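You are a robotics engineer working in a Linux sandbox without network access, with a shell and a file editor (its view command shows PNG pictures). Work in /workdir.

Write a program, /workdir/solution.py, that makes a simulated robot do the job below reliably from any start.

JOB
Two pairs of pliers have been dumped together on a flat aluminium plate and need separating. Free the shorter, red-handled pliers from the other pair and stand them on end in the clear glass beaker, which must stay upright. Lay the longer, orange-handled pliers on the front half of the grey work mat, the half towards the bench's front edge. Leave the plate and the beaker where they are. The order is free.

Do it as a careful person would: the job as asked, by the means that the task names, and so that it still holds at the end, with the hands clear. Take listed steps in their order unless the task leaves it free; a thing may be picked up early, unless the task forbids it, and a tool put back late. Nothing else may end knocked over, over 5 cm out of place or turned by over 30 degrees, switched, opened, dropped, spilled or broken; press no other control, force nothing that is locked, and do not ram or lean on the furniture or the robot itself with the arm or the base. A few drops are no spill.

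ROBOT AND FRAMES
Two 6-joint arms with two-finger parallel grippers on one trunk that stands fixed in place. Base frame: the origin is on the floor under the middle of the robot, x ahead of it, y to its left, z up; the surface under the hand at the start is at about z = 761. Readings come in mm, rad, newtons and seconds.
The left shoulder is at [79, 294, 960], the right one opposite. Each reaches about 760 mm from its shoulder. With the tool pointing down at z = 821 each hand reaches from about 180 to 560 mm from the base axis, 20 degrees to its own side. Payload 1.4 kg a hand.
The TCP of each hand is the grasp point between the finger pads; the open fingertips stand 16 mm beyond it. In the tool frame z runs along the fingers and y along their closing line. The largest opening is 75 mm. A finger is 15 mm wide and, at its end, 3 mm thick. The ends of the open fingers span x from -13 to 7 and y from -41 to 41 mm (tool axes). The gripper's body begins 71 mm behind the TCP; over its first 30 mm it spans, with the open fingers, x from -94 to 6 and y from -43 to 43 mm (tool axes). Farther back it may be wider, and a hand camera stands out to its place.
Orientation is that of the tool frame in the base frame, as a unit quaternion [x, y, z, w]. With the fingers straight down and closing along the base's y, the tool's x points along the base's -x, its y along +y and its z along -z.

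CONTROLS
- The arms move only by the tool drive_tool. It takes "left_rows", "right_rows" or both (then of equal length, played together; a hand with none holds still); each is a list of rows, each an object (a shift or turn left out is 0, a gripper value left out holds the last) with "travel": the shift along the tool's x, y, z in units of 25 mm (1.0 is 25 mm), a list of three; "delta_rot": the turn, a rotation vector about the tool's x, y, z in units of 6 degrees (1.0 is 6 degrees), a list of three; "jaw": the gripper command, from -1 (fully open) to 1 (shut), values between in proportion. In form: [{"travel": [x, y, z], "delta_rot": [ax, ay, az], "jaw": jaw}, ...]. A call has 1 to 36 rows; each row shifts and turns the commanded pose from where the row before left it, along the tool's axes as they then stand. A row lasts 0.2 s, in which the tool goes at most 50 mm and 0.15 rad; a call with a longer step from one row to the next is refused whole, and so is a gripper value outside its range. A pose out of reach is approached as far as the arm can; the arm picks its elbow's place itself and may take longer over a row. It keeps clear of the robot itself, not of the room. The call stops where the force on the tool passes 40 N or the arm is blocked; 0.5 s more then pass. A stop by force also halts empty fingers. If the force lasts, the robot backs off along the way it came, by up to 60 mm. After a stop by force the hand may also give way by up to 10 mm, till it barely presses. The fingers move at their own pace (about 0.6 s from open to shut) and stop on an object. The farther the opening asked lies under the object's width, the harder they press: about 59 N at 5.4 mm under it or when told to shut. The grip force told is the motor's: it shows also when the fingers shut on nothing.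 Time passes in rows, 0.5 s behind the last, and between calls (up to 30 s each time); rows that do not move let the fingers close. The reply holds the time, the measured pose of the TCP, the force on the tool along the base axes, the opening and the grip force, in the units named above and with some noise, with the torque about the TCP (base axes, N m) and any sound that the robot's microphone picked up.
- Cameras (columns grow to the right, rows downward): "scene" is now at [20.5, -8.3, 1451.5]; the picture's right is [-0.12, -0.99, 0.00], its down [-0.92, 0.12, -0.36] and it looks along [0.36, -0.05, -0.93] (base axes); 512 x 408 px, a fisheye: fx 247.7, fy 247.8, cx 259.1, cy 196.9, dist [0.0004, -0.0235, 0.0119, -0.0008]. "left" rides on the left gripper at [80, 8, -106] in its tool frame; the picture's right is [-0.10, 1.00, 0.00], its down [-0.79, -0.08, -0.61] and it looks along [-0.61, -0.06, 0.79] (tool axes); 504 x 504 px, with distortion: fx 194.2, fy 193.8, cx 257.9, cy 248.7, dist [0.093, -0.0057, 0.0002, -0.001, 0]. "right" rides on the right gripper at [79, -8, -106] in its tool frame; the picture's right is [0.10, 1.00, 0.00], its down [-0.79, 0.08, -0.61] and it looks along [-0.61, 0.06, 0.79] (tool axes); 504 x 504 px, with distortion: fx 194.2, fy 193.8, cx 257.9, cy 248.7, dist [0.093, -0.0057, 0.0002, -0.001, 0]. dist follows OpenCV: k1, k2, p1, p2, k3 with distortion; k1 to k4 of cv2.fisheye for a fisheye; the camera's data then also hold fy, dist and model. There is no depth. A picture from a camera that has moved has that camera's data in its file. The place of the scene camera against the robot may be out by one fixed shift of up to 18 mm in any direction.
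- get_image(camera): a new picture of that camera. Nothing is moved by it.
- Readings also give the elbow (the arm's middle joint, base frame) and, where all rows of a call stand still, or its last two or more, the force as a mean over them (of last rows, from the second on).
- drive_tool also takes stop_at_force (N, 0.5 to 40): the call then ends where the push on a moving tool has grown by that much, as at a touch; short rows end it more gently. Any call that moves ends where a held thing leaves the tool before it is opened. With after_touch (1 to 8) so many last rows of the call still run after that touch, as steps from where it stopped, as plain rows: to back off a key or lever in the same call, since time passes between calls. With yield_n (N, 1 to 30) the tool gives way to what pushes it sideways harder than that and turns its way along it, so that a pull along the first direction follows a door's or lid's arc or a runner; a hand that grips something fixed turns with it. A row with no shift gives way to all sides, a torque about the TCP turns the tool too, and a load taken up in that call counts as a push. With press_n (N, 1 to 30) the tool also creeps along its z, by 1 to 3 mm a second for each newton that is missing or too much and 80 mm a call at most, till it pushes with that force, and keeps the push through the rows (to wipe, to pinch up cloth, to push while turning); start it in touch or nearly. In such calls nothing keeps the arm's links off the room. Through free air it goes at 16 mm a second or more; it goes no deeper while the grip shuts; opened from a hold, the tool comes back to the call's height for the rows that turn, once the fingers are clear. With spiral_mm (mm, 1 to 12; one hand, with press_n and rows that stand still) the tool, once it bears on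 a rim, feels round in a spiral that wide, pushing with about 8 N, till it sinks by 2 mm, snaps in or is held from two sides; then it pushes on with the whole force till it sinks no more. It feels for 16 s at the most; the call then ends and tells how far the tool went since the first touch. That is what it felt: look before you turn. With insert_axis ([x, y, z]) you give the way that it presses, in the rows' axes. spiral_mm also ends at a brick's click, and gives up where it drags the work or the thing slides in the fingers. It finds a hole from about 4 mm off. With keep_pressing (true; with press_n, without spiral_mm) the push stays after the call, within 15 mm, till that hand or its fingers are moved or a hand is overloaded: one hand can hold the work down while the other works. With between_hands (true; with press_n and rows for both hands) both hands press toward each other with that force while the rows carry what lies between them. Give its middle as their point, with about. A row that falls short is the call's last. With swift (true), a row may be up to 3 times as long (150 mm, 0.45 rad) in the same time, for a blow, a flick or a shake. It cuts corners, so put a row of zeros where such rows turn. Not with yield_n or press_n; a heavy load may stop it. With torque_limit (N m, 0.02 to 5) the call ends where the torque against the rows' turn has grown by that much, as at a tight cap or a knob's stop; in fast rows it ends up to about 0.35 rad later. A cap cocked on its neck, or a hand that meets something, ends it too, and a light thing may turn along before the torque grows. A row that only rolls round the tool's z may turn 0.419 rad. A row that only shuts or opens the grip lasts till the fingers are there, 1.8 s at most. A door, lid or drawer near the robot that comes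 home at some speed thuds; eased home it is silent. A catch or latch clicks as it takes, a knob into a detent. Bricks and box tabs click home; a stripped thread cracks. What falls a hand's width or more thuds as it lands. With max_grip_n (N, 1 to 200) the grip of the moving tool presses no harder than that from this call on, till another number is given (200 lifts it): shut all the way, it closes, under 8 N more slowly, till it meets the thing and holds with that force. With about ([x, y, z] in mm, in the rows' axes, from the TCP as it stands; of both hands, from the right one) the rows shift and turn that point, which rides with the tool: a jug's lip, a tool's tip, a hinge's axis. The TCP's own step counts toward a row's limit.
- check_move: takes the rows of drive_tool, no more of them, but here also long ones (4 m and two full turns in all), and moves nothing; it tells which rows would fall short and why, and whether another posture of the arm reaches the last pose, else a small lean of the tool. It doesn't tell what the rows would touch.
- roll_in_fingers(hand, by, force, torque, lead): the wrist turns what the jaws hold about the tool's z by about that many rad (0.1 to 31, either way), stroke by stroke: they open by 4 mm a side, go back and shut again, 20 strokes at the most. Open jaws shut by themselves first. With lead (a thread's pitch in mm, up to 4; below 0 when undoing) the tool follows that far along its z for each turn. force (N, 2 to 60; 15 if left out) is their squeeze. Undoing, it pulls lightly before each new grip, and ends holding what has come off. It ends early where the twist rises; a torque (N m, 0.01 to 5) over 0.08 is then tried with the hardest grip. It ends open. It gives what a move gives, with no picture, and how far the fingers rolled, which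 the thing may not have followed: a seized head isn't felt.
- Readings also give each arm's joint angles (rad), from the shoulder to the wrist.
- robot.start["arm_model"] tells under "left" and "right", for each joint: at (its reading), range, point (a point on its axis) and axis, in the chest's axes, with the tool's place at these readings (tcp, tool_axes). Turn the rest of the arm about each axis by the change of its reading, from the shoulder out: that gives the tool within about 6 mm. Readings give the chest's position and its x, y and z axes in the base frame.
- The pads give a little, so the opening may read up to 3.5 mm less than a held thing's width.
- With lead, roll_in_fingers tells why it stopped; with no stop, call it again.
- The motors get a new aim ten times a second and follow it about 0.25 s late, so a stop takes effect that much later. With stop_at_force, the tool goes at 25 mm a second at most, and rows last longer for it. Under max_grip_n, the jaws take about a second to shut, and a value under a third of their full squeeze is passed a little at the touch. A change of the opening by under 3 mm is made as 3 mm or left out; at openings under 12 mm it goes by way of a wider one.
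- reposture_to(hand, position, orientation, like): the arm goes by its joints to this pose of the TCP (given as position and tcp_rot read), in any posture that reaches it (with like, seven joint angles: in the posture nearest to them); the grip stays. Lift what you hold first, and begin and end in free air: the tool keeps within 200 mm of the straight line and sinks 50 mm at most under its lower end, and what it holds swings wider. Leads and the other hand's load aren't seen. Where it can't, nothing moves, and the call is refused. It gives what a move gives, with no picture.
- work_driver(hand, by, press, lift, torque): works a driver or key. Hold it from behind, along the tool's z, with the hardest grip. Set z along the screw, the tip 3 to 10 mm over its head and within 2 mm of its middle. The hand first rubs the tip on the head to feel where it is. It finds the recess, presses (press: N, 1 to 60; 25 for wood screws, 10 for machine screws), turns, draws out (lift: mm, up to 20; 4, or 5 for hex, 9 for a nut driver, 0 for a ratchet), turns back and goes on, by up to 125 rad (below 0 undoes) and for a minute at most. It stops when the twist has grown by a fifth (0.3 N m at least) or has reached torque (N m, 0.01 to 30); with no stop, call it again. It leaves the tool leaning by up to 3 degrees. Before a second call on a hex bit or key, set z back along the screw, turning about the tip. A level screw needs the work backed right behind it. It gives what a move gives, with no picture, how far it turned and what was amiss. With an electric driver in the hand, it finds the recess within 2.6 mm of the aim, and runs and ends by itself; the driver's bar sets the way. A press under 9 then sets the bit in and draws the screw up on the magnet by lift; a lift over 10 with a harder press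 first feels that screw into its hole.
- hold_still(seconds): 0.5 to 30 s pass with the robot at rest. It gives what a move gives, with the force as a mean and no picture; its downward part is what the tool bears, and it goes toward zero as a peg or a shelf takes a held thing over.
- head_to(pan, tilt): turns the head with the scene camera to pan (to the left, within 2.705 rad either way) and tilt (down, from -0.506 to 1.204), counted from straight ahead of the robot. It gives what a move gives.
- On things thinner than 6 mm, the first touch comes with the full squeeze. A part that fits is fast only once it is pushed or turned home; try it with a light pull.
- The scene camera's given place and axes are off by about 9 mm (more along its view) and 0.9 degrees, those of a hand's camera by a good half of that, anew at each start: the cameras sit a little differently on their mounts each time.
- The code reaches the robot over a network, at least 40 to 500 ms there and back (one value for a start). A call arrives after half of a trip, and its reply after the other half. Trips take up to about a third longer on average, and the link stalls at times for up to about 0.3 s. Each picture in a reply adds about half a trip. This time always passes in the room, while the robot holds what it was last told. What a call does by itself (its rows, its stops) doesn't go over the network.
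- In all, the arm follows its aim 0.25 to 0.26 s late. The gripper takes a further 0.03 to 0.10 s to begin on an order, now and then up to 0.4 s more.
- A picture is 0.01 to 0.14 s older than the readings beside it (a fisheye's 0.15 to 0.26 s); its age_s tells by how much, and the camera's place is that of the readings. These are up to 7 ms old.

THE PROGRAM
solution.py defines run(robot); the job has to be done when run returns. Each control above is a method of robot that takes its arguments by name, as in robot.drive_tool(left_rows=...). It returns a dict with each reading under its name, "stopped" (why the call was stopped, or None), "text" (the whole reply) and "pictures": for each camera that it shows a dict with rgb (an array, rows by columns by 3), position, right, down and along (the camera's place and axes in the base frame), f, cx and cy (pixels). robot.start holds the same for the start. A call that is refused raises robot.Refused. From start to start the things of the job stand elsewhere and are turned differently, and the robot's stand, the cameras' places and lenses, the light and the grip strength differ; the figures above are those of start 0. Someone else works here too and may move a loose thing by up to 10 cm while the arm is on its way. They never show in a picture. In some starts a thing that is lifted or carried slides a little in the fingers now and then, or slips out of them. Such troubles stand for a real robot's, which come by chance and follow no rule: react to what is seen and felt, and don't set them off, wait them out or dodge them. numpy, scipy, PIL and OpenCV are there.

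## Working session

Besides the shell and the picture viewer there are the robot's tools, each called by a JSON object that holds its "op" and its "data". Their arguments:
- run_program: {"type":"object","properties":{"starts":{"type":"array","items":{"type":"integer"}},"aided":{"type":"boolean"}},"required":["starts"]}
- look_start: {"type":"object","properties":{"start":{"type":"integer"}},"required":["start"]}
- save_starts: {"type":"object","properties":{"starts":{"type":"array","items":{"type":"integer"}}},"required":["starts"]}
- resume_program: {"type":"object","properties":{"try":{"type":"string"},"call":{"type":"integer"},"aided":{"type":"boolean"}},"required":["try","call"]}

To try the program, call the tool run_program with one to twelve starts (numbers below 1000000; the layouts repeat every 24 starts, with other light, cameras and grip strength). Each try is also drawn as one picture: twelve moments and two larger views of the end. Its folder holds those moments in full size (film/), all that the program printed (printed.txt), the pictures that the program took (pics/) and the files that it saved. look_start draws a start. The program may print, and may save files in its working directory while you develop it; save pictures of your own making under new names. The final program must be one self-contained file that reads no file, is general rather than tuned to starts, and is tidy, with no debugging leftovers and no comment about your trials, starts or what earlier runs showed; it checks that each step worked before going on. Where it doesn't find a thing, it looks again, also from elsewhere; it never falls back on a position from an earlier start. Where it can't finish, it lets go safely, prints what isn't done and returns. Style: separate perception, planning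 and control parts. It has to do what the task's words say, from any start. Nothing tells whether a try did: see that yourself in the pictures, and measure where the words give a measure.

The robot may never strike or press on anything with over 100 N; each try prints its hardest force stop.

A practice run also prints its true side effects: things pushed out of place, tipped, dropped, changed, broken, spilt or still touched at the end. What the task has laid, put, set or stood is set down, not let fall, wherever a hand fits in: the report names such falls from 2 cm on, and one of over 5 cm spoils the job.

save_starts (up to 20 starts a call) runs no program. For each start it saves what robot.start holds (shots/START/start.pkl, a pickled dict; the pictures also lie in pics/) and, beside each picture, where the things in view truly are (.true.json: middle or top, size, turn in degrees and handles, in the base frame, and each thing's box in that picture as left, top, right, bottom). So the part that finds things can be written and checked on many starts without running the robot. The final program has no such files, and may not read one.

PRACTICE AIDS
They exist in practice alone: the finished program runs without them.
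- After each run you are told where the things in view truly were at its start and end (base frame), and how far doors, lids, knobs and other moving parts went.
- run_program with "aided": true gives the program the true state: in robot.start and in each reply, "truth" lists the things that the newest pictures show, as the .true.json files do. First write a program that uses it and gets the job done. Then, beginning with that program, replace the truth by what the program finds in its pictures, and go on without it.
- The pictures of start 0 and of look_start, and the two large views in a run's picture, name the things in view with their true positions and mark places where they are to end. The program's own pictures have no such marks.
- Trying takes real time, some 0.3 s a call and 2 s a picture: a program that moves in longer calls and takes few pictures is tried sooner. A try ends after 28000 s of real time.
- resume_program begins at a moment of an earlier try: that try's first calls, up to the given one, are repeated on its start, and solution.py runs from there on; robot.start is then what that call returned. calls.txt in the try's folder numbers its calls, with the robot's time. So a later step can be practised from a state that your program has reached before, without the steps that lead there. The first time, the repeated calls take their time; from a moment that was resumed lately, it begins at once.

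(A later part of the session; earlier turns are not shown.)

```bash
cd /workdir && cat src/p2_planning.py
```

```text
# ============================================================================
# Planning
# ============================================================================

GRIP_DEPTH = 7.5     # of the fingertips under the handles' middle plane
HOVER = 100.0        # height over a thing from which the hand first looks at it
SKIM = 20.0          # height at which the fingers clear a pair that lies flat
WIDE_SPLAY = 4 * DEG  # handles that are splayed further are shut before they are gripped

# Where along a pair it may be gripped, and by how many degrees the fingers' slanted back
# edges may be tipped toward it; each with the best rating that such a grip can earn.
GRIP_PLACES = {RED: ((12, 2.0), (4, 0.9), (-6, 0.6), (30, 0.5), (46, 0.3)),
               ORANGE: ((50, 2.0), (30, 0.95), (66, 0.9), (8, 0.6), (82, 0.3))}
GRIP_TILTS = {RED: ((25, 2.0), (30, 2.0), (20, 0.95), (12, 0.9), (0, 0.9), (-10, 0.5)),
              ORANGE: ((12, 2.0), (24, 2.0), (0, 0.9), (-10, 0.5))}

# By how many degrees a pair may be set down with one handle first, and the best rating for that.
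LAY_ROLLS = ((0, 2.0), (8, 0.95), (15, 0.85))

# Balls (x, y, z, radius) in the tool's axes that cover one finger and the gripper's body.
FINGER_BALLS = np.array([(0, 1, 12, 6), (-5, 6, -15, 10), (-5, 16, -50, 12),
                         (-40, 8, -25, 10), (-45, 14, -55, 12), (-85, 8, -62, 12)], float)
BODY_BALLS = np.array([(x, y, -85, 20) for x in (-12, -44, -76) for y in (-26, 26)]
                      + [(-44, 0, -120, 38), (-44, 0, -165, 40), (80, 0, -106, 28), (35, 0, -120, 22)])

TRUNK = np.array([(130, y, z) for y in range(-400, 401, 20) for z in range(760, 981, 20)], float)


def angle_about(axis, start, end):
    """The turn about an axis that brings one direction nearest to another."""
    start, end = (v - (v @ axis)[..., None] * axis for v in (start, end))
    return np.arctan2(np.cross(start, end) @ axis, (start * end).sum(-1))


class Arm:
    """The kinematics of one arm, for many poses at a time."""

    JOINTS = [0, 1, 3, 4, 5, 6]
    HARMLESS = np.array([0, 0, 0, 0, 0, 0.08])  # by how much each joint may fall short

    def __init__(self, start, side):
        model = start["arm_model"][side]
        chest = frame(start["chest position"], np.transpose(start["chest axes"]))
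        self.zero = np.array(model["at"])[self.JOINTS]
        self.low, self.high = np.array(model["range"])[self.JOINTS].T
        self.points = carry(chest, np.array(model["point"])[self.JOINTS])
        self.axes = unit(np.array(model["axis"])[self.JOINTS] @ chest[:3, :3].T)
        self.home = chest @ frame(model["tcp"], Rotation.from_matrix(
            np.transpose(model["tool_axes"])).as_matrix())
        self.wrist = self.points[5] + self.axes[5] * ((self.points[4] - self.points[5]) @ self.axes[5])

        # Balls that cover the forearm and the wrist's motor, and the joint that carries each.
        elbow, hinge = self.points[2:4]
        motor = self.wrist + 60 * unit(self.points[4] - self.wrist)
        self.balls = np.vstack([np.linspace(elbow, hinge, 6), motor, motor + (hinge - self.wrist) * 0.6])
        self.radii = np.array([45, 42, 40, 40, 40, 45, 40, 34])
        self.carriers = [2] * 6 + [3] * 2

    def _swing(self, joint, angles):
        poses = np.tile(np.eye(4), (len(angles), 1, 1))
        poses[:, :3, :3] = Rotation.from_rotvec(angles[:, None] * self.axes[joint]).as_matrix()
        poses[:, :3, 3] = self.points[joint] - poses[:, :3, :3] @ self.points[joint]
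        return poses

    def forward(self, joints):
        """The tool's poses, and the centres of the arm's balls."""
        swings = (self._swing(joint, angles) for joint, angles in enumerate((joints - self.zero).T))
        motions = list(itertools.accumulate(swings, np.matmul))
        centres = [motions[joint][:, :3, :3] @ ball + motions[joint][:, :3, 3]
                   for joint, ball in zip(self.carriers, self.balls)]
        return motions[-1] @ self.home, np.stack(centres, axis=1)

    def solve(self, poses):
        """The joint angles for tool poses, and how far they stay from the arm's limits."""
        base, pitch, yaw, roll = self.axes[[0, 1, 4, 5]]
        shoulder, elbow, hinge = self.points[1:4]
        motion = poses @ inverse(self.home)
        wrist = motion[:, :3, :3] @ self.wrist + motion[:, :3, 3]
        pan = angle_about(base, self.wrist - self.points[0], wrist - self.points[0])
        motion = self._swing(0, -pan) @ motion

        pointing = motion[:, :3, :3] @ roll
        at_home = angle_about(yaw, pitch, roll)
        sway = np.sign(at_home) * np.arccos(np.clip(pointing @ pitch, -1, 1)) - at_home
        swayed = self._swing(4, sway)[:, :3, :3]
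        dip = angle_about(pitch, swayed @ roll, pointing)
        dipped = self._swing(1, dip)[:, :3, :3]
        spin = angle_about(roll, yaw, np.swapaxes(dipped @ swayed, 1, 2) @ motion[:, :3, :3] @ yaw)

        goal = motion[:, :3, :3] @ self.wrist + motion[:, :3, 3] + dipped @ (hinge - self.wrist)
        upper, fore, span = (np.linalg.norm(np.cross(v, pitch), axis=-1)
                             for v in (elbow - shoulder, hinge - elbow, goal - shoulder))
        bend = np.arccos(np.clip((span ** 2 - upper ** 2 - fore ** 2) / (2 * upper * fore), -1, 1))
        at_home = angle_about(pitch, elbow - shoulder, hinge - elbow)
        flex = np.sign(at_home) * bend - at_home
        flexed = self._swing(2, flex)[:, :3, :3] @ (hinge - elbow) + elbow
        lift = angle_about(pitch, flexed - shoulder, goal - shoulder)

        signs = np.sign(self.axes[1:4] @ pitch)
        joints = self.zero + np.column_stack(
            [pan, signs[0] * lift, signs[1] * flex, signs[2] * (dip - lift - flex), sway, spin])
        middle = (self.low + self.high) / 2
        joints = middle + (joints - middle + np.pi) % (2 * np.pi) - np.pi
        margin = (np.minimum(joints - self.low, self.high - joints) + self.HARMLESS).min(1)
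        return joints, np.minimum(margin, (bend - 0.25) / 2)

    def within_limits(self, poses):
        """The nearest poses that the joints allow, keeping the place rather than the turn."""
        allowed = np.array(poses)
        for _ in range(2):
            allowed[:, :3, 3] = np.array(poses)[:, :3, 3]
            joints = self.solve(allowed)[0]
            limited = np.clip(joints, self.low + 0.035, self.high - 0.035)
            beyond = (limited != joints).any(1)
            allowed[beyond] = self.forward(limited)[0][beyond]
        return allowed


def grip_on(place, tilt, facing):
    """The tool's pose on a pair of pliers.

    With facing 1 the hand's camera is on the side of the head, with -1 on that of the handles.
    """
    pose = frame(turn=np.diag([facing, -facing, -1.0])) @ frame(turn=(0, tilt, 0))
    ends = carry(pose, FINGER_END)
    return shifted(pose, (place - ends[:, 0].mean(), 0, -GRIP_DEPTH - ends[:, 2].min()))


def finger_play(pairs, tool):
    """How much play the open fingers can have beside these pairs, and at which sideways shift."""
    x, y, z = carry(inverse(tool), np.vstack([pair.points(pair.shape.rods) for pair in pairs])).T
    beside = y[(z < 24) & (x < 10) & (x > z - 38)]
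    shifts = np.arange(-9, 9.1, 0.5)
    apart = np.abs(np.abs(beside - shifts[:, None]) - (FULL_OPENING + FINGER_THICKNESS) / 2)
    play = apart.min(1, initial=30) - Pliers.HALF_THICKNESS - FINGER_THICKNESS / 2
    return play.max(), shifts[play.argmax()]


def held_width(load):
    """The handles' width between the fingers; a load's pose is given in the tool's axes."""
    return load.shape.width(inverse(load.pose)[0, 3], load.splay)


def upright_dip(load):
    """How far the fingers point down while the red pliers in them hang head down."""
    return np.arcsin(load.pose[2, 0])


def at_beaker(mouth, load, shift, dip=None):
    """The tool's pose with the red pliers' tip at a shift from the beaker's mouth.

    The mouth's x points away from the hand. A dip turns the hand's camera toward the rim.
    """
    lean = 0 if dip is None else dip - upright_dip(load)
    swing = frame(RED.tip * UP, (0, lean, 0)) @ frame(-RED.tip * UP)
    return mouth @ frame(shift) @ swing @ head_down(0) @ inverse(load.pose)


def far_look(mouth, load, side):
    """Where the hand first looks past the red pliers at the rim."""
    return at_beaker(mouth, load, (-80, 70 * side, 35), 45 * DEG)


def near_look(mouth, load):
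    """Where it looks again before they go in."""
    return at_beaker(mouth, load, (-40, 0, 22), 30 * DEG)


def park_pose(side):
    """Where a hand is out of the scene camera's way."""
    sign = 1 if side == "left" else -1
    return level_frame(255, sign * 410, 1035, sign * 225 * DEG) @ frame(turn=(np.pi, 0, 0))


def staged(poses):
    """Where the hand waits before it comes in low, from the robot's side, to lay a thing down."""
    return shifted(poses, (-45, 0, 55))


def on_front_half(pair, mat):
    x, y, _ = carry(inverse(mat), pair.footprint).T
    return x.min() > -MAT_SIZE[0] / 2 - 10 and x.max() < 10 and np.abs(y).max() < MAT_SIZE[1] / 2


def lies_on(upper, under):
    return upper.pose[2, 3] > under.pose[2, 3] + 4 and overlap(under, upper)


def lies_on_other(pair, scene):
    return any(lies_on(pair, other) for other in scene.lying.values())


def is_covered(pliers, scene):
    return pliers in scene.lying and any(lies_on(other, scene.lying[pliers]) for other in scene.lying.values())


def hand_balls(load):
    finger = FINGER_BALLS + (0, (FULL_OPENING if load is None else held_width(load) + 10) / 2, 0, 0)
    return np.vstack([finger, finger * (1, -1, 1, 1), BODY_BALLS])


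def load_balls(load):
    return np.column_stack([load.footprint, np.full(len(load.footprint), 6)])


def soft_cap(rating):
    return np.minimum(rating, 0.9 + 0.1 * rating)


class Planner:
    """Chooses grips, resting places and routes in one surveyed scene.

    Choices are rated by their tightest margin: 1 is comfortable, 0 is no margin at all.
    """

    def __init__(self, scene):
        self.scene = scene
        beaker = [] if scene.rim is None else [beaker_points(scene.rim, scene.red_stands)]
        self.without_beaker = cKDTree(np.vstack([scene.clutter, TRUNK]))
        self.everything = cKDTree(np.vstack([scene.clutter, TRUNK] + beaker))

    def room(self, hand, joints, balls, obstacles, floor=-np.inf):
        """The least free space round the arm's and the tool's balls, per set of joint angles."""
        poses, on_arm = hand.arm.forward(joints)
        centres = balls[:, :3] @ np.swapaxes(poses[:, :3, :3], 1, 2) + poses[:, None, :3, 3]
        centres = np.concatenate([centres, on_arm], axis=1) + hand.offset
        radii = np.r_[balls[:, 3], hand.arm.radii]
        distance = np.minimum(obstacles.query(centres, distance_upper_bound=85)[0], 85)
        return (np.minimum(distance, centres[..., 2] - floor) - radii).min(1)

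    def rate(self, hand, stages, balls, obstacles, rating, bar):
        """Lower the ratings of choices by how well the hand takes up their poses in all stages."""
        rating = np.array(rating, float)
        for with_room in (False, True):
            for poses in stages:
                alive = np.flatnonzero(rating > bar)
                if not len(alive):
                    return rating
                joints, margin = hand.arm.solve(shifted(poses[alive], -hand.offset))
                if with_room:
                    share = (self.room(hand, joints, balls, obstacles) - 2) / 23
                else:
                    share = margin / 0.2
                rating[alive] = np.minimum(rating[alive], soft_cap(share))
        return rating

    def route(self, hand, goal):
        """Poses, as the arm reads them, that lead to a goal clear of all things; or None."""
        arm = hand.arm
        ends = arm.solve(np.array([hand.reading, shifted(goal, -hand.offset)]))[0]
        ends = np.clip(ends, arm.low, arm.high)
        balls = hand_balls(hand.load)
        if hand.load is not None:
            balls = np.vstack([balls, load_balls(hand.load)])
        share = np.linspace(0, 1, 31)

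        def room(joints):
            return self.room(hand, joints, balls, self.everything, floor=PLATE_Z + 15)

        first, last = np.minimum(room(ends) - 3, 30)
        needed = np.interp(share, [0, 0.4, 0.6, 1], [first, 30, 30, last])
        scatter = np.random.default_rng(0).normal(size=(400, 6)) * np.linspace(0, 0.6, 400)[:, None]
        best, best_slack = None, -12
        for via in np.clip(ends.mean(0) + scatter, arm.low + 0.1, arm.high - 0.1):
            joints = np.clip(CubicSpline([0, 0.5, 1], [ends[0], via, ends[1]])(share), arm.low, arm.high)
            slack = (room(joints) - needed).min()
            if slack > best_slack:
                best, best_slack = joints, slack
            if slack >= 0:
                break
        return None if best is None else arm.forward(CubicSpline(share, best)(np.linspace(0, 1, 200)))[0]

    def stand(self, hand, load, bar=0.0):
        """Rating, the beaker's mouth as turned for the hand, and the side to look from."""
        if self.scene.rim is None:
            return 0.0, None, None
        azimuths = np.arange(-180, 180, 7.5) * DEG
        mouths = np.array([level_frame(*self.scene.rim[:3, 3], azimuth) for azimuth in azimuths])
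        bottoms = at_beaker(mouths, load, -BEAKER_DEPTH * UP)
        over_rim = carry(bottoms[0], [*FINGER_END, (-45, 0, -17)])[:, 2].min() - RIM_Z
        ceiling = soft_cap(min((over_rim - 2) / 8, (upright_dip(load) - 0.1) / 0.2))
        stages = [bottoms, near_look(mouths, load), at_beaker(mouths, load, 20 * UP),
                  bottoms @ frame((0, 0, -60))]
        ratings = {side: self.rate(hand, [far_look(mouths, load, side), *stages], hand_balls(None),
                                   self.without_beaker, np.full(len(mouths), ceiling), bar)
                   for side in (1, -1)}
        side = max(ratings, key=lambda key: ratings[key].max())
        return ratings[side].max(), mouths[ratings[side].argmax()], side

    def spots(self, pliers, area, size, yaws, flat_things):
        """Poses of the pliers lying inside a rectangle, rated by their distance from edges and things."""
        cell, border = 4.0, 8.0
        half = np.array(size) / 2 + border
        x, y = np.meshgrid(*(np.arange(-h, h + 1, cell) for h in half), indexing="ij")
        ground = carry(area, np.stack([x, y, 0 * x], -1))
        ground[..., 2] = BENCH_Z + 2
        others = [pair.footprint for pair in self.scene.lying.values() if pair.shape is not pliers]
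        things = cKDTree(np.vstack([self.everything.data, *others, *flat_things]))
        from_things = np.minimum(things.query(ground, distance_upper_bound=60)[0], 60)
        from_edges = np.minimum(half[0] - np.abs(x), half[1] - np.abs(y)) - border
        free = soft_cap(np.minimum((from_things - 3) / 13, (from_edges + 3) / 16))
        places = np.random.default_rng(0).permutation(np.column_stack([x[free > 0], y[free > 0]]))
        poses, ratings = [], []
        for yaw in np.asarray(yaws) * DEG:
            fitting, rating = places, np.full(len(places), 2.0)
            for point in carry(level_frame(0, 0, 0, yaw), pliers.footprint[::-1])[:, :2]:
                cells = (fitting + point + half).T / cell
                rating = np.minimum(rating, ndimage.map_coordinates(free, cells, order=1))
                fitting, rating = fitting[rating > 0.05], rating[rating > 0.05]
            for index in np.argsort(-np.minimum(rating, 1), kind="stable")[:150]:
                poses.append(area @ level_frame(*fitting[index], Pliers.HALF_THICKNESS + 1, yaw))
                ratings.append(rating[index])
        return np.reshape(poses, (-1, 4, 4)), np.array(ratings)

    @cached_property
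    def mat_spots(self):
        """Resting places for the orange pliers on the mat's front half."""
        front_half = self.scene.mat @ frame((-MAT_SIZE[0] / 4, 0, 0))
        return self.spots(ORANGE, front_half, (MAT_SIZE[0] / 2, MAT_SIZE[1] - 50), range(0, 360, 4), [])

    @cached_property
    def bench_spots(self):
        """Places on the bench before the left arm where a pair may rest to be gripped anew."""
        plate = self.scene.plate
        covered = [] if plate is None else [carry(plate, PLATE.points * s) for s in np.linspace(0, 1, 12)]
        area = level_frame(340, 200, BENCH_Z)
        yaws = {RED: range(-165, -74, 15), ORANGE: range(0, 360, 15)}
        return {pliers: self.spots(pliers, area, (240, 440), yaws[pliers], covered) for pliers in yaws}

    def lay(self, hand, load, spots, bar=0.0):
        """Rating and pose for setting the load down on the best of these resting places."""
        flat, ratings = spots
        best = (0.0, None)
        for roll, ceiling in LAY_ROLLS if len(flat) else ():
            toward_robot = Rotation.from_rotvec(np.outer(np.sign(flat[:, 0, 1]), (roll * DEG, 0, 0)))
            poses = shifted(flat, 22 * np.sin(roll * DEG) * UP)
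            poses[:, :3, :3] = flat[:, :3, :3] @ toward_robot.as_matrix()
            tools = poses @ inverse(load.pose)
            stages = [tools, shifted(tools, SKIM * UP), staged(tools)]
            rating = self.rate(hand, stages, hand_balls(load), self.everything,
                               np.minimum(ratings, ceiling), bar)
            if rating.max() > bar:
                best, bar = (rating.max(), poses[rating.argmax()]), rating.max() + 0.03
        return best

    def finish(self, hand, load, bar=0.0):
        """The rating for bringing a load to where it belongs."""
        if load.shape is RED:
            return self.stand(hand, load, bar)[0]
        return self.lay(hand, load, self.mat_spots, bar)[0]

    def put_aside(self, hand, load, bar=0.0):
        """The rating for laying a load on the bench."""
        return self.lay(hand, load, self.bench_spots[load.shape], bar)[0]

    def best_grip(self, hands, pair, sequel=None):
        """Rating, hand and grip for taking a pair; sequel(hand, load, bar) rates what follows."""
        best = (0.0, None, None)
        for (place, by_place), hand, facing, (tilt, by_tilt) in itertools.product(
                GRIP_PLACES[pair.shape], hands, (1, -1), GRIP_TILTS[pair.shape]):
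            grip = grip_on(place, tilt * DEG, facing)
            tool = pair.pose @ grip
            own_play = min(finger_play([pair], tool)[0],
                           (FULL_OPENING - pair.shape.width(place, pair.splay)) / 2)
            play, shift = finger_play(self.scene.lying.values(), tool)
            ceiling = min(by_place, by_tilt, soft_cap(own_play / 5), max(soft_cap(play / 3), 0.28))
            bar = best[0] + 0.03
            rating = self.rate(hand, [tool[None], shifted(tool[None], HOVER * UP)], hand_balls(None),
                               self.everything, [ceiling], bar)[0]
            if sequel and rating > bar:
                rating = min(rating, sequel(hand, Placed(pair.shape, inverse(grip)), bar))
            if rating > bar:
                best = (rating, hand, grip @ frame((0, shift, 0)))
        return best

    def pick(self, hands, pair):
        """Hand and grip that serve to the end, or else at least for putting the pair aside."""
        choice = self.best_grip(hands, pair, self.finish)
        if choice[0] < 0.25:
            choice = max(choice, self.best_grip(hands, pair, self.put_aside), key=lambda entry: entry[0])
        return choice[1:]
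```

```bash
cd /workdir && cat src/p3_control.py
```

```text
# ============================================================================
# Control
# ============================================================================

class Setback(Exception):
    """A step did not work out; the job goes on from a new look at the bench."""


class Hand:
    """One arm with its gripper and camera.

    `reading` is the tool's pose as the motors tell it, `aim` the pose that the
    arm was last told, and `pose` where the fingers are in the world.
    """

    # How far the aim may lie beyond a goal; this bounds the push on whatever is in the way.
    LEAD = (np.array([-14, -14, -13]), np.array([14, 14, 35]))
    LEAD_ANGLE = 4 * DEG

    def __init__(self, robot, side):
        self.robot, self.side = robot, side
        self.arm = Arm(robot.start, side)
        self.note(robot.start)
        self.aim, self.aim_in_doubt = self.reading, False
        self.mount = inverse(self.reading) @ View(robot.start["pictures"][side]).pose
        self.offset, self.twist = np.zeros(3), np.eye(4)
        self.finger_shifts = []
        self.load = None
        self.trail = []

    def note(self, reply):
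        turn = Rotation.from_quat(reply[f"{self.side}_tcp_rot"]).as_matrix()
        self.reading = frame(reply[f"{self.side}_position"], turn)
        self.opening = reply[f"{self.side}_gripper_width"]
        self.joints = reply[f"{self.side}_joint angles"]

    @property
    def pose(self):
        return shifted(self.reading, self.offset) @ self.twist

    @property
    def lowest(self):
        """The height of the load's lowest point."""
        return carry(self.pose, self.load.footprint)[:, 2].min()

    def tie(self, view, seen, known):
        """Tie the hand and its picture to the world by a thing whose pose is known, if it is seen."""
        if seen is None:
            return False
        correction = known @ inverse(seen.pose)
        pose = correction @ self.pose
        view.pose = correction @ view.pose
        self.offset = pose[:3, 3] - self.reading[:3, 3]
        self.twist = frame(turn=turn_between(self.reading, pose))
        return True

    def look(self):
        """A picture in the world's axes, with the gripper left out."""
        view = View(self.robot.get_image(camera=self.side)["pictures"][self.side])
        self.reading = view.pose @ inverse(self.mount)
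        if self.load is None and self.opening > FULL_OPENING - 2 and len(self.finger_shifts) < 5:
            match = find_fingers(view, self.reading, self.opening)
            if match:
                self.finger_shifts.append(carry(inverse(self.reading), match.pose[:3, 3]))
        shift = np.median(self.finger_shifts, axis=0) if self.finger_shifts else np.zeros(3)
        view.pose = self.pose @ frame(-shift) @ self.mount
        hide_gripper(view, self.pose, self.opening)
        return view

    def drive(self, rows):
        reply = self.robot.drive_tool(**{f"{self.side}_rows": rows})
        self.note(reply)
        fell_short = "out of reach" in reply["text"]
        if reply["stopped"] or fell_short:
            self.aim = self.reading
            self.aim_in_doubt |= fell_short
        self.check_load()
        if reply["stopped"] or fell_short:
            raise Setback(f"the {self.side} arm was stopped: {reply['stopped'] or 'out of reach'}")

    def follow(self, aims):
        """Take the tool through poses as the arm reads them, one a row."""
        aims = self.arm.within_limits(aims)
        for first in range(0, len(aims), 36):
            rows = []
            for aim in aims[first:first + 36]:
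                rows.append({"travel": (carry(inverse(self.aim), aim[:3, 3]) / 25).tolist(),
                             "delta_rot": (turn_between(self.aim, aim) / (6 * DEG)).tolist()})
                self.aim = aim
            self.drive(rows)

    def renew_aim(self):
        """Tell the arm its aim outright after it has fallen short; this needs free air."""
        if self.aim_in_doubt:
            self.aim_in_doubt = False
            self.note(self.robot.reposture_to(
                hand=self.side, position=self.aim[:3, 3].tolist(), like=list(self.joints),
                orientation=Rotation.from_matrix(self.aim[:3, :3]).as_quat().tolist()))

    def check_load(self):
        if self.load is not None and self.opening < 15:
            name, self.load = self.load.shape.cue, None
            raise Setback(f"the {name} pliers have slipped out of the fingers")

    def sweep(self, path):
        """Go along a dense path, starting and ending gently."""
        lengths = [max(distance / 30, angle / 0.1) for distance, angle in map(gap, path, path[1:])]
        along = np.r_[0, np.cumsum(lengths)]
        shares = np.linspace(0, 1, int(along[-1] * 1.3) + 3)[1:]
        shares = (shares + shares ** 2 * (3 - 2 * shares)) / 2
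        aims, last = [], self.aim
        for index in np.minimum(np.searchsorted(along, shares * along[-1]), len(path) - 1):
            aims += list(line_between(last, path[index], 45, 0.14))
            last = path[index]
        self.twist, self.trail = np.eye(4), []
        self.follow(aims)

    def move(self, goal, tolerance=1.5, step=12.0):
        """Go straight to a pose in the world and make up for the soft joints; tells what is left."""
        wanted = shifted(goal @ inverse(self.twist), -self.offset)
        self.trail.append(self.pose)
        for _ in range(5):
            distance, angle = gap(self.reading, wanted)
            if max(distance, angle / (0.7 * DEG)) < tolerance:
                break
            lead = np.clip(self.aim[:3, 3] - self.reading[:3, 3], *self.LEAD)
            turn = turn_between(self.reading, self.aim)
            turn = unit(turn) * min(np.linalg.norm(turn), self.LEAD_ANGLE)
            self.follow(line_between(self.aim, shifted(wanted @ frame(turn=turn), lead), step, 0.06))
        return gap(self.reading, wanted)[0]

    def retrace(self):
        """Go back the way that the hand has come since its last long move."""
        for pose in self.trail[::-1]:
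            self.move(pose, 8)
        self.trail = []

    def touch_down(self, reach):
        """Sink in small steps till the load or the fingers are borne from below; tells if they are."""
        self.trail.append(self.pose)
        start = self.reading[2, 3]
        free_lag = start - self.aim[2, 3] + 18  # joint friction holds the arm up at first
        while start - self.reading[2, 3] < reach:
            before = self.reading[2, 3]
            self.follow([shifted(self.aim, -4 * UP)])
            lag = self.reading[2, 3] - self.aim[2, 3]
            if before - self.reading[2, 3] > 2.5:
                free_lag = lag
            if lag > free_lag + 9:
                self.follow([shifted(self.aim, 6 * UP)])
                return True
        return False

    def open(self, opening=FULL_OPENING):
        self.load = None
        if abs(self.opening - opening) > 2:
            self.drive([{"jaw": max(-1.0, 1 - 2 * opening / FULL_OPENING)}, {}])

    def shut(self):
        self.drive([{"jaw": 1.0}, {}, {}])


class Job:
    """The job's steps; each checks its outcome and raises a Setback if that is amiss."""

    HEAD_POSES = ((0.0, 1.05), (-0.3, 1.15), (0.3, 0.95))
    ATTEMPTS = 6

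    def __init__(self, robot):
        self.robot = robot
        self.hands = [Hand(robot, "left"), Hand(robot, "right")]
        self.scene = self.planner = self.last_rim = None

    @property
    def holder(self):
        return next((hand for hand in self.hands if hand.load), None)

    # -- Looking ---------------------------------------------------------------

    def survey(self):
        """Take the arms out of the way and look at the bench, from elsewhere if need be."""
        for hand in self.hands:
            hand.retrace()
            self.park(hand)
            hand.renew_aim()
        held = [hand.load.shape for hand in self.hands if hand.load]
        for pan, tilt in self.HEAD_POSES:
            self.robot.head_to(pan=pan, tilt=tilt)
            view = View(self.robot.get_image(camera="scene")["pictures"]["scene"])
            scene = read_scene(view, self.scene and self.scene.mat, self.last_rim)
            if scene is None:
                continue
            self.scene, self.planner = scene, Planner(scene)
            self.last_rim = self.last_rim if scene.rim is None else scene.rim
            found = [*scene.lying, *held] + [RED] * scene.red_stands
            if scene.rim is not None and RED in found and ORANGE in found:
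                return
        if self.scene is None:
            raise Setback("the mat is not to be seen")

    def look(self, hand):
        """A picture of the hand's camera; it also tells anew how a load sits in the fingers."""
        view = hand.look()
        if hand.load is not None:
            held = find_held(view, hand.pose, hand.load)
            if held is None:
                raise Setback("the pliers are not seen between the fingers")
            hand.load = held.at(inverse(hand.pose) @ held.pose)
            hide_pliers(view, held)
        return view

    def tie_to_plate(self, hand, view):
        plate = self.scene.plate
        return plate is not None and hand.tie(view, find_plate(view, plate), plate)

    def tie_to_ground(self, hand, view):
        spot = level_frame(*hand.pose[:2, 3], MAT_Z)
        return hand.tie(view, find_ground(view, self.scene, spot), spot)

    def tie_to_rim(self, hand, reach):
        view = self.look(hand)
        return hand.tie(view, find_rim(view, self.scene.rim, reach), self.scene.rim)

    def sight(self, hand, pair, reach):
        """A lying pair as the hand's camera sees it."""
        view = self.look(hand)
        if not self.tie_to_plate(hand, view):
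            self.tie_to_ground(hand, view)
        seen = find_near(view, pair, reach)
        if seen is None:
            raise Setback(f"the {pair.shape.cue} pliers are not where they were")
        return seen

    # -- Moving ----------------------------------------------------------------

    def travel(self, hand, goal):
        path = self.planner.route(hand, goal)
        if path is None:
            raise Setback(f"the {hand.side} arm has no free way")
        hand.sweep(path)

    def park(self, hand):
        goal = shifted(park_pose(hand.side), hand.offset)
        if gap(hand.pose, goal)[0] < 50:
            return
        if self.planner is None:
            hand.sweep(line_between(hand.reading, goal, 5, 0.02))
        else:
            self.travel(hand, goal)

    # -- Steps -----------------------------------------------------------------

    def enclose(self, hand, pair, grip):
        """Shut the fingers on a lying pair's handles; returns the pair in the tool's axes."""
        name = pair.shape.cue
        if hand is None:
            raise Setback(f"no hand has a useful grip on the {name} pliers")
        on_ground = not lies_on_other(pair, self.scene)
        hand.open()
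        self.travel(hand, shifted(pair.pose @ grip, HOVER * UP))
        pair = self.sight(hand, pair, 40)
        for other in self.hands:
            if not other.finger_shifts:
                other.offset = hand.offset
        for height, tolerance in ((42, 2.5), (19, 1.5), (4, 1.5)):
            hand.move(shifted(pair.pose @ grip, height * UP), tolerance)
            pair = self.sight(hand, pair, 15)
        if hand.move(shifted(pair.pose @ grip, 3 * on_ground * UP)) > 5:
            raise Setback(f"the fingers do not get round the {name} handles")
        if on_ground:
            hand.touch_down(7)
        load = Placed(pair.shape, inverse(hand.pose) @ pair.pose)
        hand.shut()
        if abs(hand.opening - held_width(load)) > 8:
            hand.open()
            raise Setback(f"the fingers did not shut on the {name} handles")
        return load.at(shifted(load.pose, (0, -load.pose[1, 3], 0)))

    def close_up(self, pair):
        """Squeeze a pair that lies open, so that the fingers fit round more of it."""
        _, hand, grip = self.planner.best_grip(self.hands, pair)
        self.enclose(hand, pair, grip)
        hand.open()

    def pick(self, pair):
        """Take up a lying pair with a grip that suits what follows."""
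        hand, grip = self.planner.pick(self.hands, pair)
        load = self.enclose(hand, pair, grip)
        hand.load, hand.trail = load, []
        hand.follow(line_between(hand.aim, shifted(hand.aim, 42 * UP), 6, 1))
        hand.follow(line_between(hand.aim, shifted(hand.aim, (HOVER - 20) * UP), 15, 1))
        self.tie_to_ground(hand, self.look(hand))

    def stand(self, hand):
        """Stand the red pliers head down in the beaker."""
        _, mouth, side = self.planner.stand(hand, hand.load)

        def bring_tip_to(height, tolerance):
            hand.move(at_beaker(mouth, hand.load, height * UP), tolerance)

        self.travel(hand, far_look(mouth, hand.load, side))
        if not self.tie_to_rim(hand, 40):
            raise Setback("the beaker is not where it was")
        hand.move(shifted(near_look(mouth, hand.load), 18 * UP), 8)
        hand.move(near_look(mouth, hand.load), 4)
        if not self.tie_to_rim(hand, 18):
            raise Setback("the beaker's rim is not before the pliers")
        bring_tip_to(20, 3)
        bring_tip_to(-18, 3)
        self.tie_to_rim(hand, 9)
        bring_tip_to(-45, 2.5)
        self.look(hand)
        bring_tip_to(-72, 2.5)
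        if not hand.touch_down(32):
            raise Setback("the pliers do not reach the beaker's bottom")
        self.look(hand)
        if hand.lowest > RIM_Z - BEAKER_DEPTH + 20:
            raise Setback("the pliers are held up above the beaker's bottom")
        hand.open()
        self.scene.red_stands = True
        self.planner = Planner(self.scene)
        hand.trail = []
        hand.move(hand.pose @ frame((0, 0, -65)), 12)
        hand.move(shifted(hand.pose, 50 * UP), 12)
        hand.trail = []

    def lay(self, hand, spots):
        """Lay the held pliers flat on the best of these resting places."""
        rating, spot = self.planner.lay(hand, hand.load, spots)
        if rating <= 0:
            raise Setback("no free place is in reach with this grip")
        self.travel(hand, shifted(staged(spot @ inverse(hand.load.pose)), 25 * UP))
        self.tie_to_ground(hand, self.look(hand))
        hand.move(staged(spot @ inverse(hand.load.pose)), 4)
        self.tie_to_ground(hand, self.look(hand))
        hand.move(shifted(spot, SKIM * UP) @ inverse(hand.load.pose), 2.5)
        self.tie_to_ground(hand, self.look(hand))
        hand.move(shifted(spot, 14 * UP) @ inverse(hand.load.pose), 2)
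        if not hand.touch_down(28):
            raise Setback("the pliers do not reach the surface")
        self.tie_to_ground(hand, self.look(hand))
        if hand.lowest > spot[2, 3] + 15:
            raise Setback("the pliers are held up above the surface")
        tool = hand.pose
        hand.open(hand.opening + 12)
        hand.move(shifted(tool, SKIM * UP), 5)
        hand.move(staged(tool), 10)
        hand.trail = []

    # -- The whole job ---------------------------------------------------------

    def undone(self):
        """The pairs that are not yet where they belong."""
        scene, holder = self.scene, self.holder
        done = [RED] if scene and scene.red_stands else []
        if scene and ORANGE in scene.lying and on_front_half(scene.lying[ORANGE], scene.mat):
            done.append(ORANGE)
        return [pliers for pliers in (RED, ORANGE)
                if pliers not in done or (holder and holder.load.shape is pliers)]

    def advance(self, pliers):
        """Bring a pair to its place, or at least to where it can be gripped better."""
        if pliers is RED and self.scene.rim is None:
            raise Setback("the beaker is not to be seen")
        if self.holder is None:
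            pair = self.scene.lying.get(pliers)
            if pair is None:
                raise Setback(f"the {pliers.cue} pliers are not to be seen")
            if pair.splay > WIDE_SPLAY:
                return self.close_up(pair)
            self.pick(pair)
        hand = self.holder
        if self.planner.finish(hand, hand.load) < 0.1:
            self.lay(hand, self.planner.bench_spots[pliers])
        elif pliers is RED:
            self.stand(hand)
        else:
            self.lay(hand, self.planner.mat_spots)

    def next_pair(self, attempts):
        """The pair to work on: the one in hand, else one that is worth a try and not lain on."""
        if self.holder:
            return self.holder.load.shape
        return next((pliers for pliers in self.undone()
                     if attempts[pliers] < self.ATTEMPTS and not is_covered(pliers, self.scene)), None)

    def work(self):
        attempts = {RED: 0, ORANGE: 0}
        for _ in range(3 * self.ATTEMPTS):
            try:
                self.survey()
                pliers = self.next_pair(attempts)
                if pliers is None:
                    return
                attempts[pliers] += 1
                if attempts[pliers] <= self.ATTEMPTS:
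                    self.advance(pliers)
                else:
                    self.lay(self.holder, self.planner.bench_spots[pliers])
            except (Setback, self.robot.Refused) as setback:
                print(f"Setback: {setback}.")


def run(robot):
    job = Job(robot)
    job.work()
    wanted = {RED: "the red pliers do not stand in the beaker",
              ORANGE: "the orange pliers do not lie on the mat's front half"}
    for pliers in job.undone():
        print(f"Not done: {wanted[pliers]}.")
```

```bash
cd /workdir && cat dev/dbg.py && cat dev/show2.py && cat dev/show.py && cat dev/t31.py && cat dev/load.py && cat dev/t26.py | head -50; ls runs
```

```text
# ---- development trace (not part of the final file) ----
import pickle as _pk, traceback as _tb
np.set_printoptions(precision=1, suppress=True, linewidth=220)
_LOG=[]; _T=[0.0]; _LAST=[None]
def _ypr(T): return Rotation.from_matrix(T[:3,:3]).as_euler('ZYX',degrees=True)
_F=open('trace.txt','w'); _print=print
def _say(*a): _print('%5.1f'%_T[0],*a,file=_F,flush=True)
def print(*a): _say('>>>>',*a); _print('%.0f'%_T[0],*a)
def _pl(m): return m and dict(cue=m.shape.cue,pose=m.pose,splay=m.splay,hits=m.hits,visible=m.visible)
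def _rec(kind,view,**k): _LOG.append(dict(kind=kind,pic=view._pic,n=view._n,pose=view.pose.copy(),**k))
_vi=View.__init__; _N=[0]
def _vinit(s,p): _vi(s,p); s._pic=p; _N[0]+=1; s._n=_N[0]
View.__init__=_vinit
def _wrap(name,fn):
    o=globals()[name]
    def w(*a,**k):
        r=o(*a,**k); fn(r,*a,**k); return r
    globals()[name]=w
def _wrapm(cls,name,after=None,before=None):
    o=getattr(cls,name)
    def w(*a,**k):
        b=before(*a,**k) if before else None
        r=o(*a,**k)
        if after: after(r,b,*a,**k)
        return r
    setattr(cls,name,w)
_wrap('best_of',lambda r,*a:_LAST.__setitem__(0,r))
def _q(m): l=m or _LAST[0]; return ('' if m else 'FAILED ')+'%d/%d'%(l.hits,l.visible)
def _held(m,view,tool,load):
    l=m or _LAST[0]; d=inverse(load.pose)@inverse(tool)@l.pose; _rec('held',view,m=_pl(l),tool=tool,load=_pl(load))
    _say('  #%d held'%view._n,_q(m),'change',d[:3,3],_ypr(d),'grip at',(inverse(l.pose)@tool)[:3,3],'splay %.1f'%(l.splay/DEG))
_wrap('find_held',_held)
def _rim(m,view,rim,reach,*a):
    l=m or _LAST[0]; _rec('rim',view,m=_pl(l),rim=rim,reach=reach); _say('  #%d rim'%view._n,_q(m),l.pose[:3,3]-rim[:3,3],_ypr(inverse(rim)@l.pose))
_wrap('find_rim',_rim)
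_wrap('find_plate',lambda m,v,p:(_rec('plate',v,m=_pl(m or _LAST[0]),plate=p),m or _say('  #%d plate'%v._n,_q(m))))
_wrap('find_ground',lambda m,v,sc,pv:(_rec('ground',v,pts=carry((m or _LAST[0]).pose,(m or _LAST[0]).shape.points)),_say('  #%d ground'%v._n,_q(m))))
def _near(m,v,pair,reach):
    l=m or _LAST[0]; _rec('near',v,m=_pl(l),pair=_pl(pair),reach=reach); _say('  #%d near'%v._n,_q(m),l.pose[:3,3],_ypr(l.pose),'splay %.1f'%(l.splay/DEG))
_wrap('find_near',_near)
_wrap('find_standing',lambda m,v,rim:m[0]>20 and _say('  standing',m[0],m[1][:2,3]))
def _scene(sc,view,*a,**k):
    _rec('scene',view,scene=sc and dict(mat=sc.mat,plate=sc.plate,rim=sc.rim,stands=sc.red_stands,lying=[_pl(v) for v in sc.lying.values()]))
    if sc is None: return _say('scene None')
    _say('#%d SCENE plate'%view._n,None if sc.plate is None else sc.plate[:2,3],'rim',None if sc.rim is None else sc.rim[:2,3],'stands',sc.red_stands,{k.cue:np.r_[v.pose[:3,3],_ypr(v.pose)[0],v.splay/DEG,v.hits].round().astype(int).tolist() for k,v in sc.lying.items()})
_wrap('read_scene',_scene)
_wrapm(Hand,'look',lambda v,b,h:_rec('look',v,tool=h.pose,reading=h.reading,aim=h.aim,opening=h.opening,side=h.side,shifts=list(h.finger_shifts),load=_pl(h.load)))
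_wrapm(Hand,'tie',lambda r,b,h,v,*a:r and (_rec('tie',v,offset=h.offset,twist=h.twist),_say('  #%d tie'%v._n,'d',h.pose[:3,3]-b[:3,3],'offset',h.offset,'twist',np.degrees(turn_between(np.eye(4),h.twist)))),lambda h,*a:h.pose)
_wrapm(Hand,'move',lambda r,b,h,g,*a,**k:_say('  move to',g[:3,3],'left',h.pose[:3,3]-g[:3,3],'%.1fdeg'%np.degrees(gap(h.pose,g)[1]),'lag',h.reading[:3,3]-h.aim[:3,3]))
_wrapm(Hand,'sweep',lambda r,b,h,*a,**k:_say('  sweep',h.side,h.reading[:3,3],'lag',h.reading[:3,3]-h.aim[:3,3],'%.1fdeg'%np.degrees(gap(h.aim,h.reading)[1])))
_wrapm(Hand,'touch_down',lambda r,b,h,*a:_say('  touch',r,*(('lowest z',h.lowest.round(1),'ypr',_ypr(h.pose@h.load.pose)) if h.load else ('tips z',carry(h.pose,FINGER_END)[:,2].min().round(1))),'lag',h.reading[:3,3]-h.aim[:3,3]))
_wrapm(Hand,'shut',lambda r,b,h:_say('  shut',h.opening,'fingers',len(h.finger_shifts),h.finger_shifts and np.median(h.finger_shifts,0)))
_wrapm(Planner,'best_grip',lambda r,b,p,hs,pl,*a:_say('PICK',pl.shape.cue,'%.2f'%r[0],r[1] and (r[1].side,round(carry(r[2],FINGER_END)[:,0].mean()),int(np.sign(r[2][0,0])),round(np.degrees(np.arcsin(r[2][2,0]))),round(r[2][1,3],1))))
_wrapm(Job,'stand',before=lambda j,h,*a:(lambda r:_say('STAND %.2f'%r[0],round(yaw_of(r[1])/DEG),r[2],'dip %.0f'%(upright_dip(h.load)/DEG)))(j.planner.stand(h,h.load)))
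def _lay(j,h,spots,*a):
    r,s=j.planner.lay(h,h.load,spots); _say('LAY %.2f'%r,s is not None and (carry(s,(41,0,0)),_ypr(s).round()))
_wrapm(Job,'lay',before=_lay)
class _Spy:
    def __init__(s,r): s._r=r
    def __getattr__(s,n):
        a=getattr(s._r,n)
        if n in('start','Refused'): return a
        def f(**k):
            r=a(**k); _T[0]=r.get('time',_T[0]); t=r.get('text','')
            if r.get('stopped') or 'short' in t or 'sound' in t.lower() or 'heard' in t.lower(): _say('  !!',n,r.get('stopped'),'|',[l[:200] for l in t.split('\n') if 'short' in l or 'sound' in l.lower() or 'heard' in l.lower()][:3])
            if 'truth' in r and n=='get_image': _LOG.append(dict(kind='truth',n=_N[0]+1,truth=r['truth']))
            return r
        return f
_run=run
def run(robot):
    try: _run(_Spy(robot))
    except Exception: print(_tb.format_exc())
    finally: _print('T %.0f'%_T[0]); _pk.dump(dict(start=robot.start,log=_LOG),open('trace.pkl','wb'))
# show2.py cols zoom box run:n,n run:n,n ...
from show import *
a=sys.argv; box=tuple(map(int,a[3].split(','))) if a[3]!='-' else None; ims=[]
for x in a[4:]:
    r,ns=x.split(':'); L=trace(r.replace('_','_start'))['log']
    ims+=[overlay(L,int(n),float(a[2]),box) for n in ns.split(',')]
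sheet(ims,int(a[1]))
# show.py RUN n1,n2,.. [cols] [zoom] [box]
from load import *
import sys
def trace(run): return pickle.load(open(glob.glob(f'/workdir/runs/{run}/trace.pkl')[0],'rb'))
SH={'red':RED,'orange':ORANGE,'line':RIM,'grey':PLATE}
def PL(d): return d and Placed(SH[d['cue']],d['pose'],d['splay'],d['hits'],d['visible'])
def overlay(L,n,zoom=1,box=None):
    E=[e for e in L if e['n']==n and 'pic' in e]; v=View(E[0]['pic']); o=np.array(box[:2] if box else (0,0))
    im=v.rgb if box is None else v.rgb[box[1]:box[3],box[0]:box[2]]; im=cv2.resize(im,None,fx=zoom,fy=zoom,interpolation=cv2.INTER_CUBIC if zoom>1 else cv2.INTER_AREA)
    for e in E:
        v.pose=e['pose']; it=[]
        if 'm' in e and (e['kind']!='standing' or e['m']['hits']>30): it=[(PL(e['m']),(255,0,255) if e['kind']=='plate' else (0,255,0))]
        if e['kind']=='look': it=[(Placed(Outline.fingertips(e['opening']),e['tool']),(0,255,255))]
        if e['kind']=='ground': it=[(Placed(Outline('grey',e['pts'],e['pts']),np.eye(4)),(255,0,255))]
        if e['kind']=='scene' and e['scene']:
            s=e['scene']; it=[(p,(0,255,0)) for p in[Placed(MAT,s['mat']),Placed(PLATE,s['plate']),Placed(RIM,s['rim'])]+[PL(p) for p in s['lying']] if p.pose is not None]
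        for m,col in it:
            for p in (v.project(carry(m.pose,m.shape.splayed(m.shape.outline(carry(inverse(m.pose),v.eye))[0],m.splay)))-o+.5)*zoom-.5: cv2.circle(im,tuple(int(a) for a in np.round(p)),1 if zoom>=.8 and not v.fisheye else 0,col,-1)
    cv2.putText(im,str(n),(4,16),0,.6,(255,255,0),2); return im
if __name__=='__main__':
    a=sys.argv; L=trace(a[1])['log']; box=tuple(map(int,a[5].split(','))) if len(a)>5 else None
    sheet([overlay(L,int(n),float(a[4]) if len(a)>4 else 1,box) for n in a[2].split(',')],int(a[3]) if len(a)>3 else 4)
from show import *
for s in (1,2,4,7,9,11,15,16):
    L=trace('011_start%d'%s)['log']; sc=[e for e in L if e['kind']=='scene'][0]['scene']; o,r=[PL(p) for p in sc['lying']]
    out=['%d scene %.1f'%(s,carry(inverse(flattened(r.pose,0)),carry(o.pose,(0,0,0)))[1])]
    for n in (4,5,6,7):
        e=[e for e in L if e['n']==n and e['kind']=='near']; lk=[e for e in L if e['n']==n and e['kind']=='look']
        if not e: continue
        e=e[0]; v=View(e['pic']); v.pose=lk[0]['pose']; hide_gripper(v,lk[0]['tool'],lk[0]['opening']); v.pose=e['pose']; red=PL(e['m']); hide_pliers(v,red)
        m=locate(v,o,15,range(-12,13,4),leeway(8,4,5,5,1.5),(8,5,3,2,2))
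        out.append('%d/%d d%.1f (vs scene %.1f) dz%.1f'%(m.hits,m.visible,carry(inverse(flattened(red.pose,0)),m.pose[:3,3])[1],carry(inverse(flattened(red.pose,0)),o.pose[:3,3])[1],red.pose[2,3]-m.pose[2,3]))
    print(' | '.join(out))
import pickle,glob,numpy as np
np.set_printoptions(precision=1,suppress=True,linewidth=200)
exec(''.join(open(f).read() for f in sorted(glob.glob('/workdir/src/p*.py'))))
def truth(r):
    t=r['truth']; return {x['name']:x for x in (t['things'] if isinstance(t,dict) else t)}
def toolpose(r,h): return frame(r[h+'_position'],Rotation.from_quat(r[h+'_tcp_rot']).as_matrix())
def logs(pat): 
    for f in sorted(glob.glob(f'/workdir/runs/{pat}/log.pkl')): yield f.split('/')[-2],pickle.load(open(f,'rb'))
def draw(v,items,zoom=1,box=None):
    im=v.rgb if box is None else v.rgb[box[1]:box[3],box[0]:box[2]]; o=np.array(box[:2] if box else (0,0))
    im=cv2.resize(im,None,fx=zoom,fy=zoom,interpolation=cv2.INTER_CUBIC)
    for sh,pose in items:
        for p in (v.project(carry(pose,sh.outline(carry(inverse(pose),v.eye))[0]))-o+.5)*zoom-.5: cv2.circle(im,tuple(int(a) for a in np.round(p)),0 if zoom<2 else 1,(0,255,0),-1)
    return im
def sheet(ims,cols,out='/workdir/dev/a.png'):
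    from PIL import Image
    h=max(i.shape[0] for i in ims); w=max(i.shape[1] for i in ims)
    ims=[np.pad(i,((0,h-i.shape[0]),(0,w-i.shape[1]),(0,0))) for i in ims]; ims+=[ims[0]*0]*(-len(ims)%cols)
    Image.fromarray(np.vstack([np.hstack(ims[i:i+cols]) for i in range(0,len(ims),cols)])).save(out)
def ypr(T): return Rotation.from_matrix(T[:3,:3]).as_euler('ZYX',degrees=True)
from common import things
def beaker_xy(s):
    T={t['name']:t for t in things(s%24)}
    return np.array(T['beaker']['top'][:2]) if 'beaker' in T else np.array(T['lab beaker']['centre'][:2]) if 'lab beaker' in T else np.array([np.nan]*2)
def plate_c(s): return np.array([t for t in things(s%24) if t['name'].startswith('alum')][0]['centre'])
def num(n): return int(n.split('start')[1])
def parked(lg):
    r=lg['log'][0][1]; return r['pictures']['scene'] if 'pictures' in r else r['pic']
# planner top views on the recorded scenes
from show import *
import types,time,sys,os
def scenes(fresh):
    if not fresh and os.path.exists('scenes2.pkl'): raw=pickle.load(open('scenes2.pkl','rb'))
    else:
        raw={}
        for name,lg in logs('006_*'):
            sc=read_scene(View(parked(lg))); st={k:lg['start'][k] for k in('arm_model','chest position','chest axes')}
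            raw[num(name)]=(dict(vars(sc),lying={k.cue:(p.pose,p.splay) for k,p in sc.lying.items()}),st)
        pickle.dump(raw,open('scenes2.pkl','wb'))
    for n,(d,st) in sorted(raw.items()):
        sc=Scene(**dict(d,lying={SH[k]:Placed(SH[k],*p) for k,p in d['lying'].items()})); off=sc.plate[:3,3]-plate_c(n); off[2]=0
        yield n,sc,[types.SimpleNamespace(arm=Arm(st,s),offset=off,side=s,load=None) for s in('left','right')]
def desc(g): return (round(carry(g,FINGER_END)[:,0].mean()),int(np.sign(g[0,0])),round(np.degrees(np.arcsin(g[2,0]))),'y%.1f'%g[1,3])
if __name__=='__main__':
    ims=[]
    for n,sc,hands in scenes(len(sys.argv)>1):
        del sc.lying[RED]; sc.red_stands=True; P=Planner(sc); t=time.process_time()
        b,h,g=P.best_grip(hands,sc.lying[ORANGE],P.finish); spot=P.lay(h,Placed(ORANGE,inverse(g)),P.mat_spots)[1]
        rel=inverse(sc.mat)@spot
        print(n,plate_c(n)[:2],'%.2f'%b,'best spot %.2f'%P.mat_spots[1].max(),h.side,desc(g),carry(rel,(41,0,0))[:2]+[610,215.6],round(yaw_of(rel)/DEG),'roll',ypr(rel)[2].round(),'%.1fs'%(time.process_time()-t))
        im=np.full((230,500,3),255,np.uint8); px=lambda p:[(int(190-q[1]*.95+20),int(35-q[0]*.95)) for q in carry(inverse(sc.mat),p)]
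        for p in px(carry(sc.mat,MAT.points)): cv2.circle(im,p,1,(0,0,0),-1)
        for q,p in sorted(zip(sc.clutter[:,2],px(sc.clutter)),reverse=True): cv2.circle(im,p,2,(0,0,255) if q<770 else (190,190,190),-1)
        cv2.line(im,(0,35),(500,35),(0,200,0))
        for p in px(Placed(ORANGE,spot).footprint): cv2.circle(im,p,2,(255,120,0),-1)
        for p,r in zip(px(carry(spot@g,hand_balls(None)[:,:3])),hand_balls(None)[:,3]): cv2.circle(im,p,int(r),(200,0,200),1)
        cv2.putText(im,'%d %.2f'%(n,b),(4,16),0,.6,(0,0,0),2); ims.append(im)
    sheet(ims,3)
002_start1
004_start5
005_start0
005_start1
005_start9
006_start0
006_start1
006_start11
006_start15
006_start16
006_start17
006_start19
006_start2
006_start20
006_start4
006_start7
006_start9
007_start5
008_start0
009_start0
010_start0
011_start1
011_start11
011_start15
011_start16
011_start2
011_start4
011_start7
011_start9
012_start0
013_start1
013_start2
013_start4
013_start7
014_start7
```

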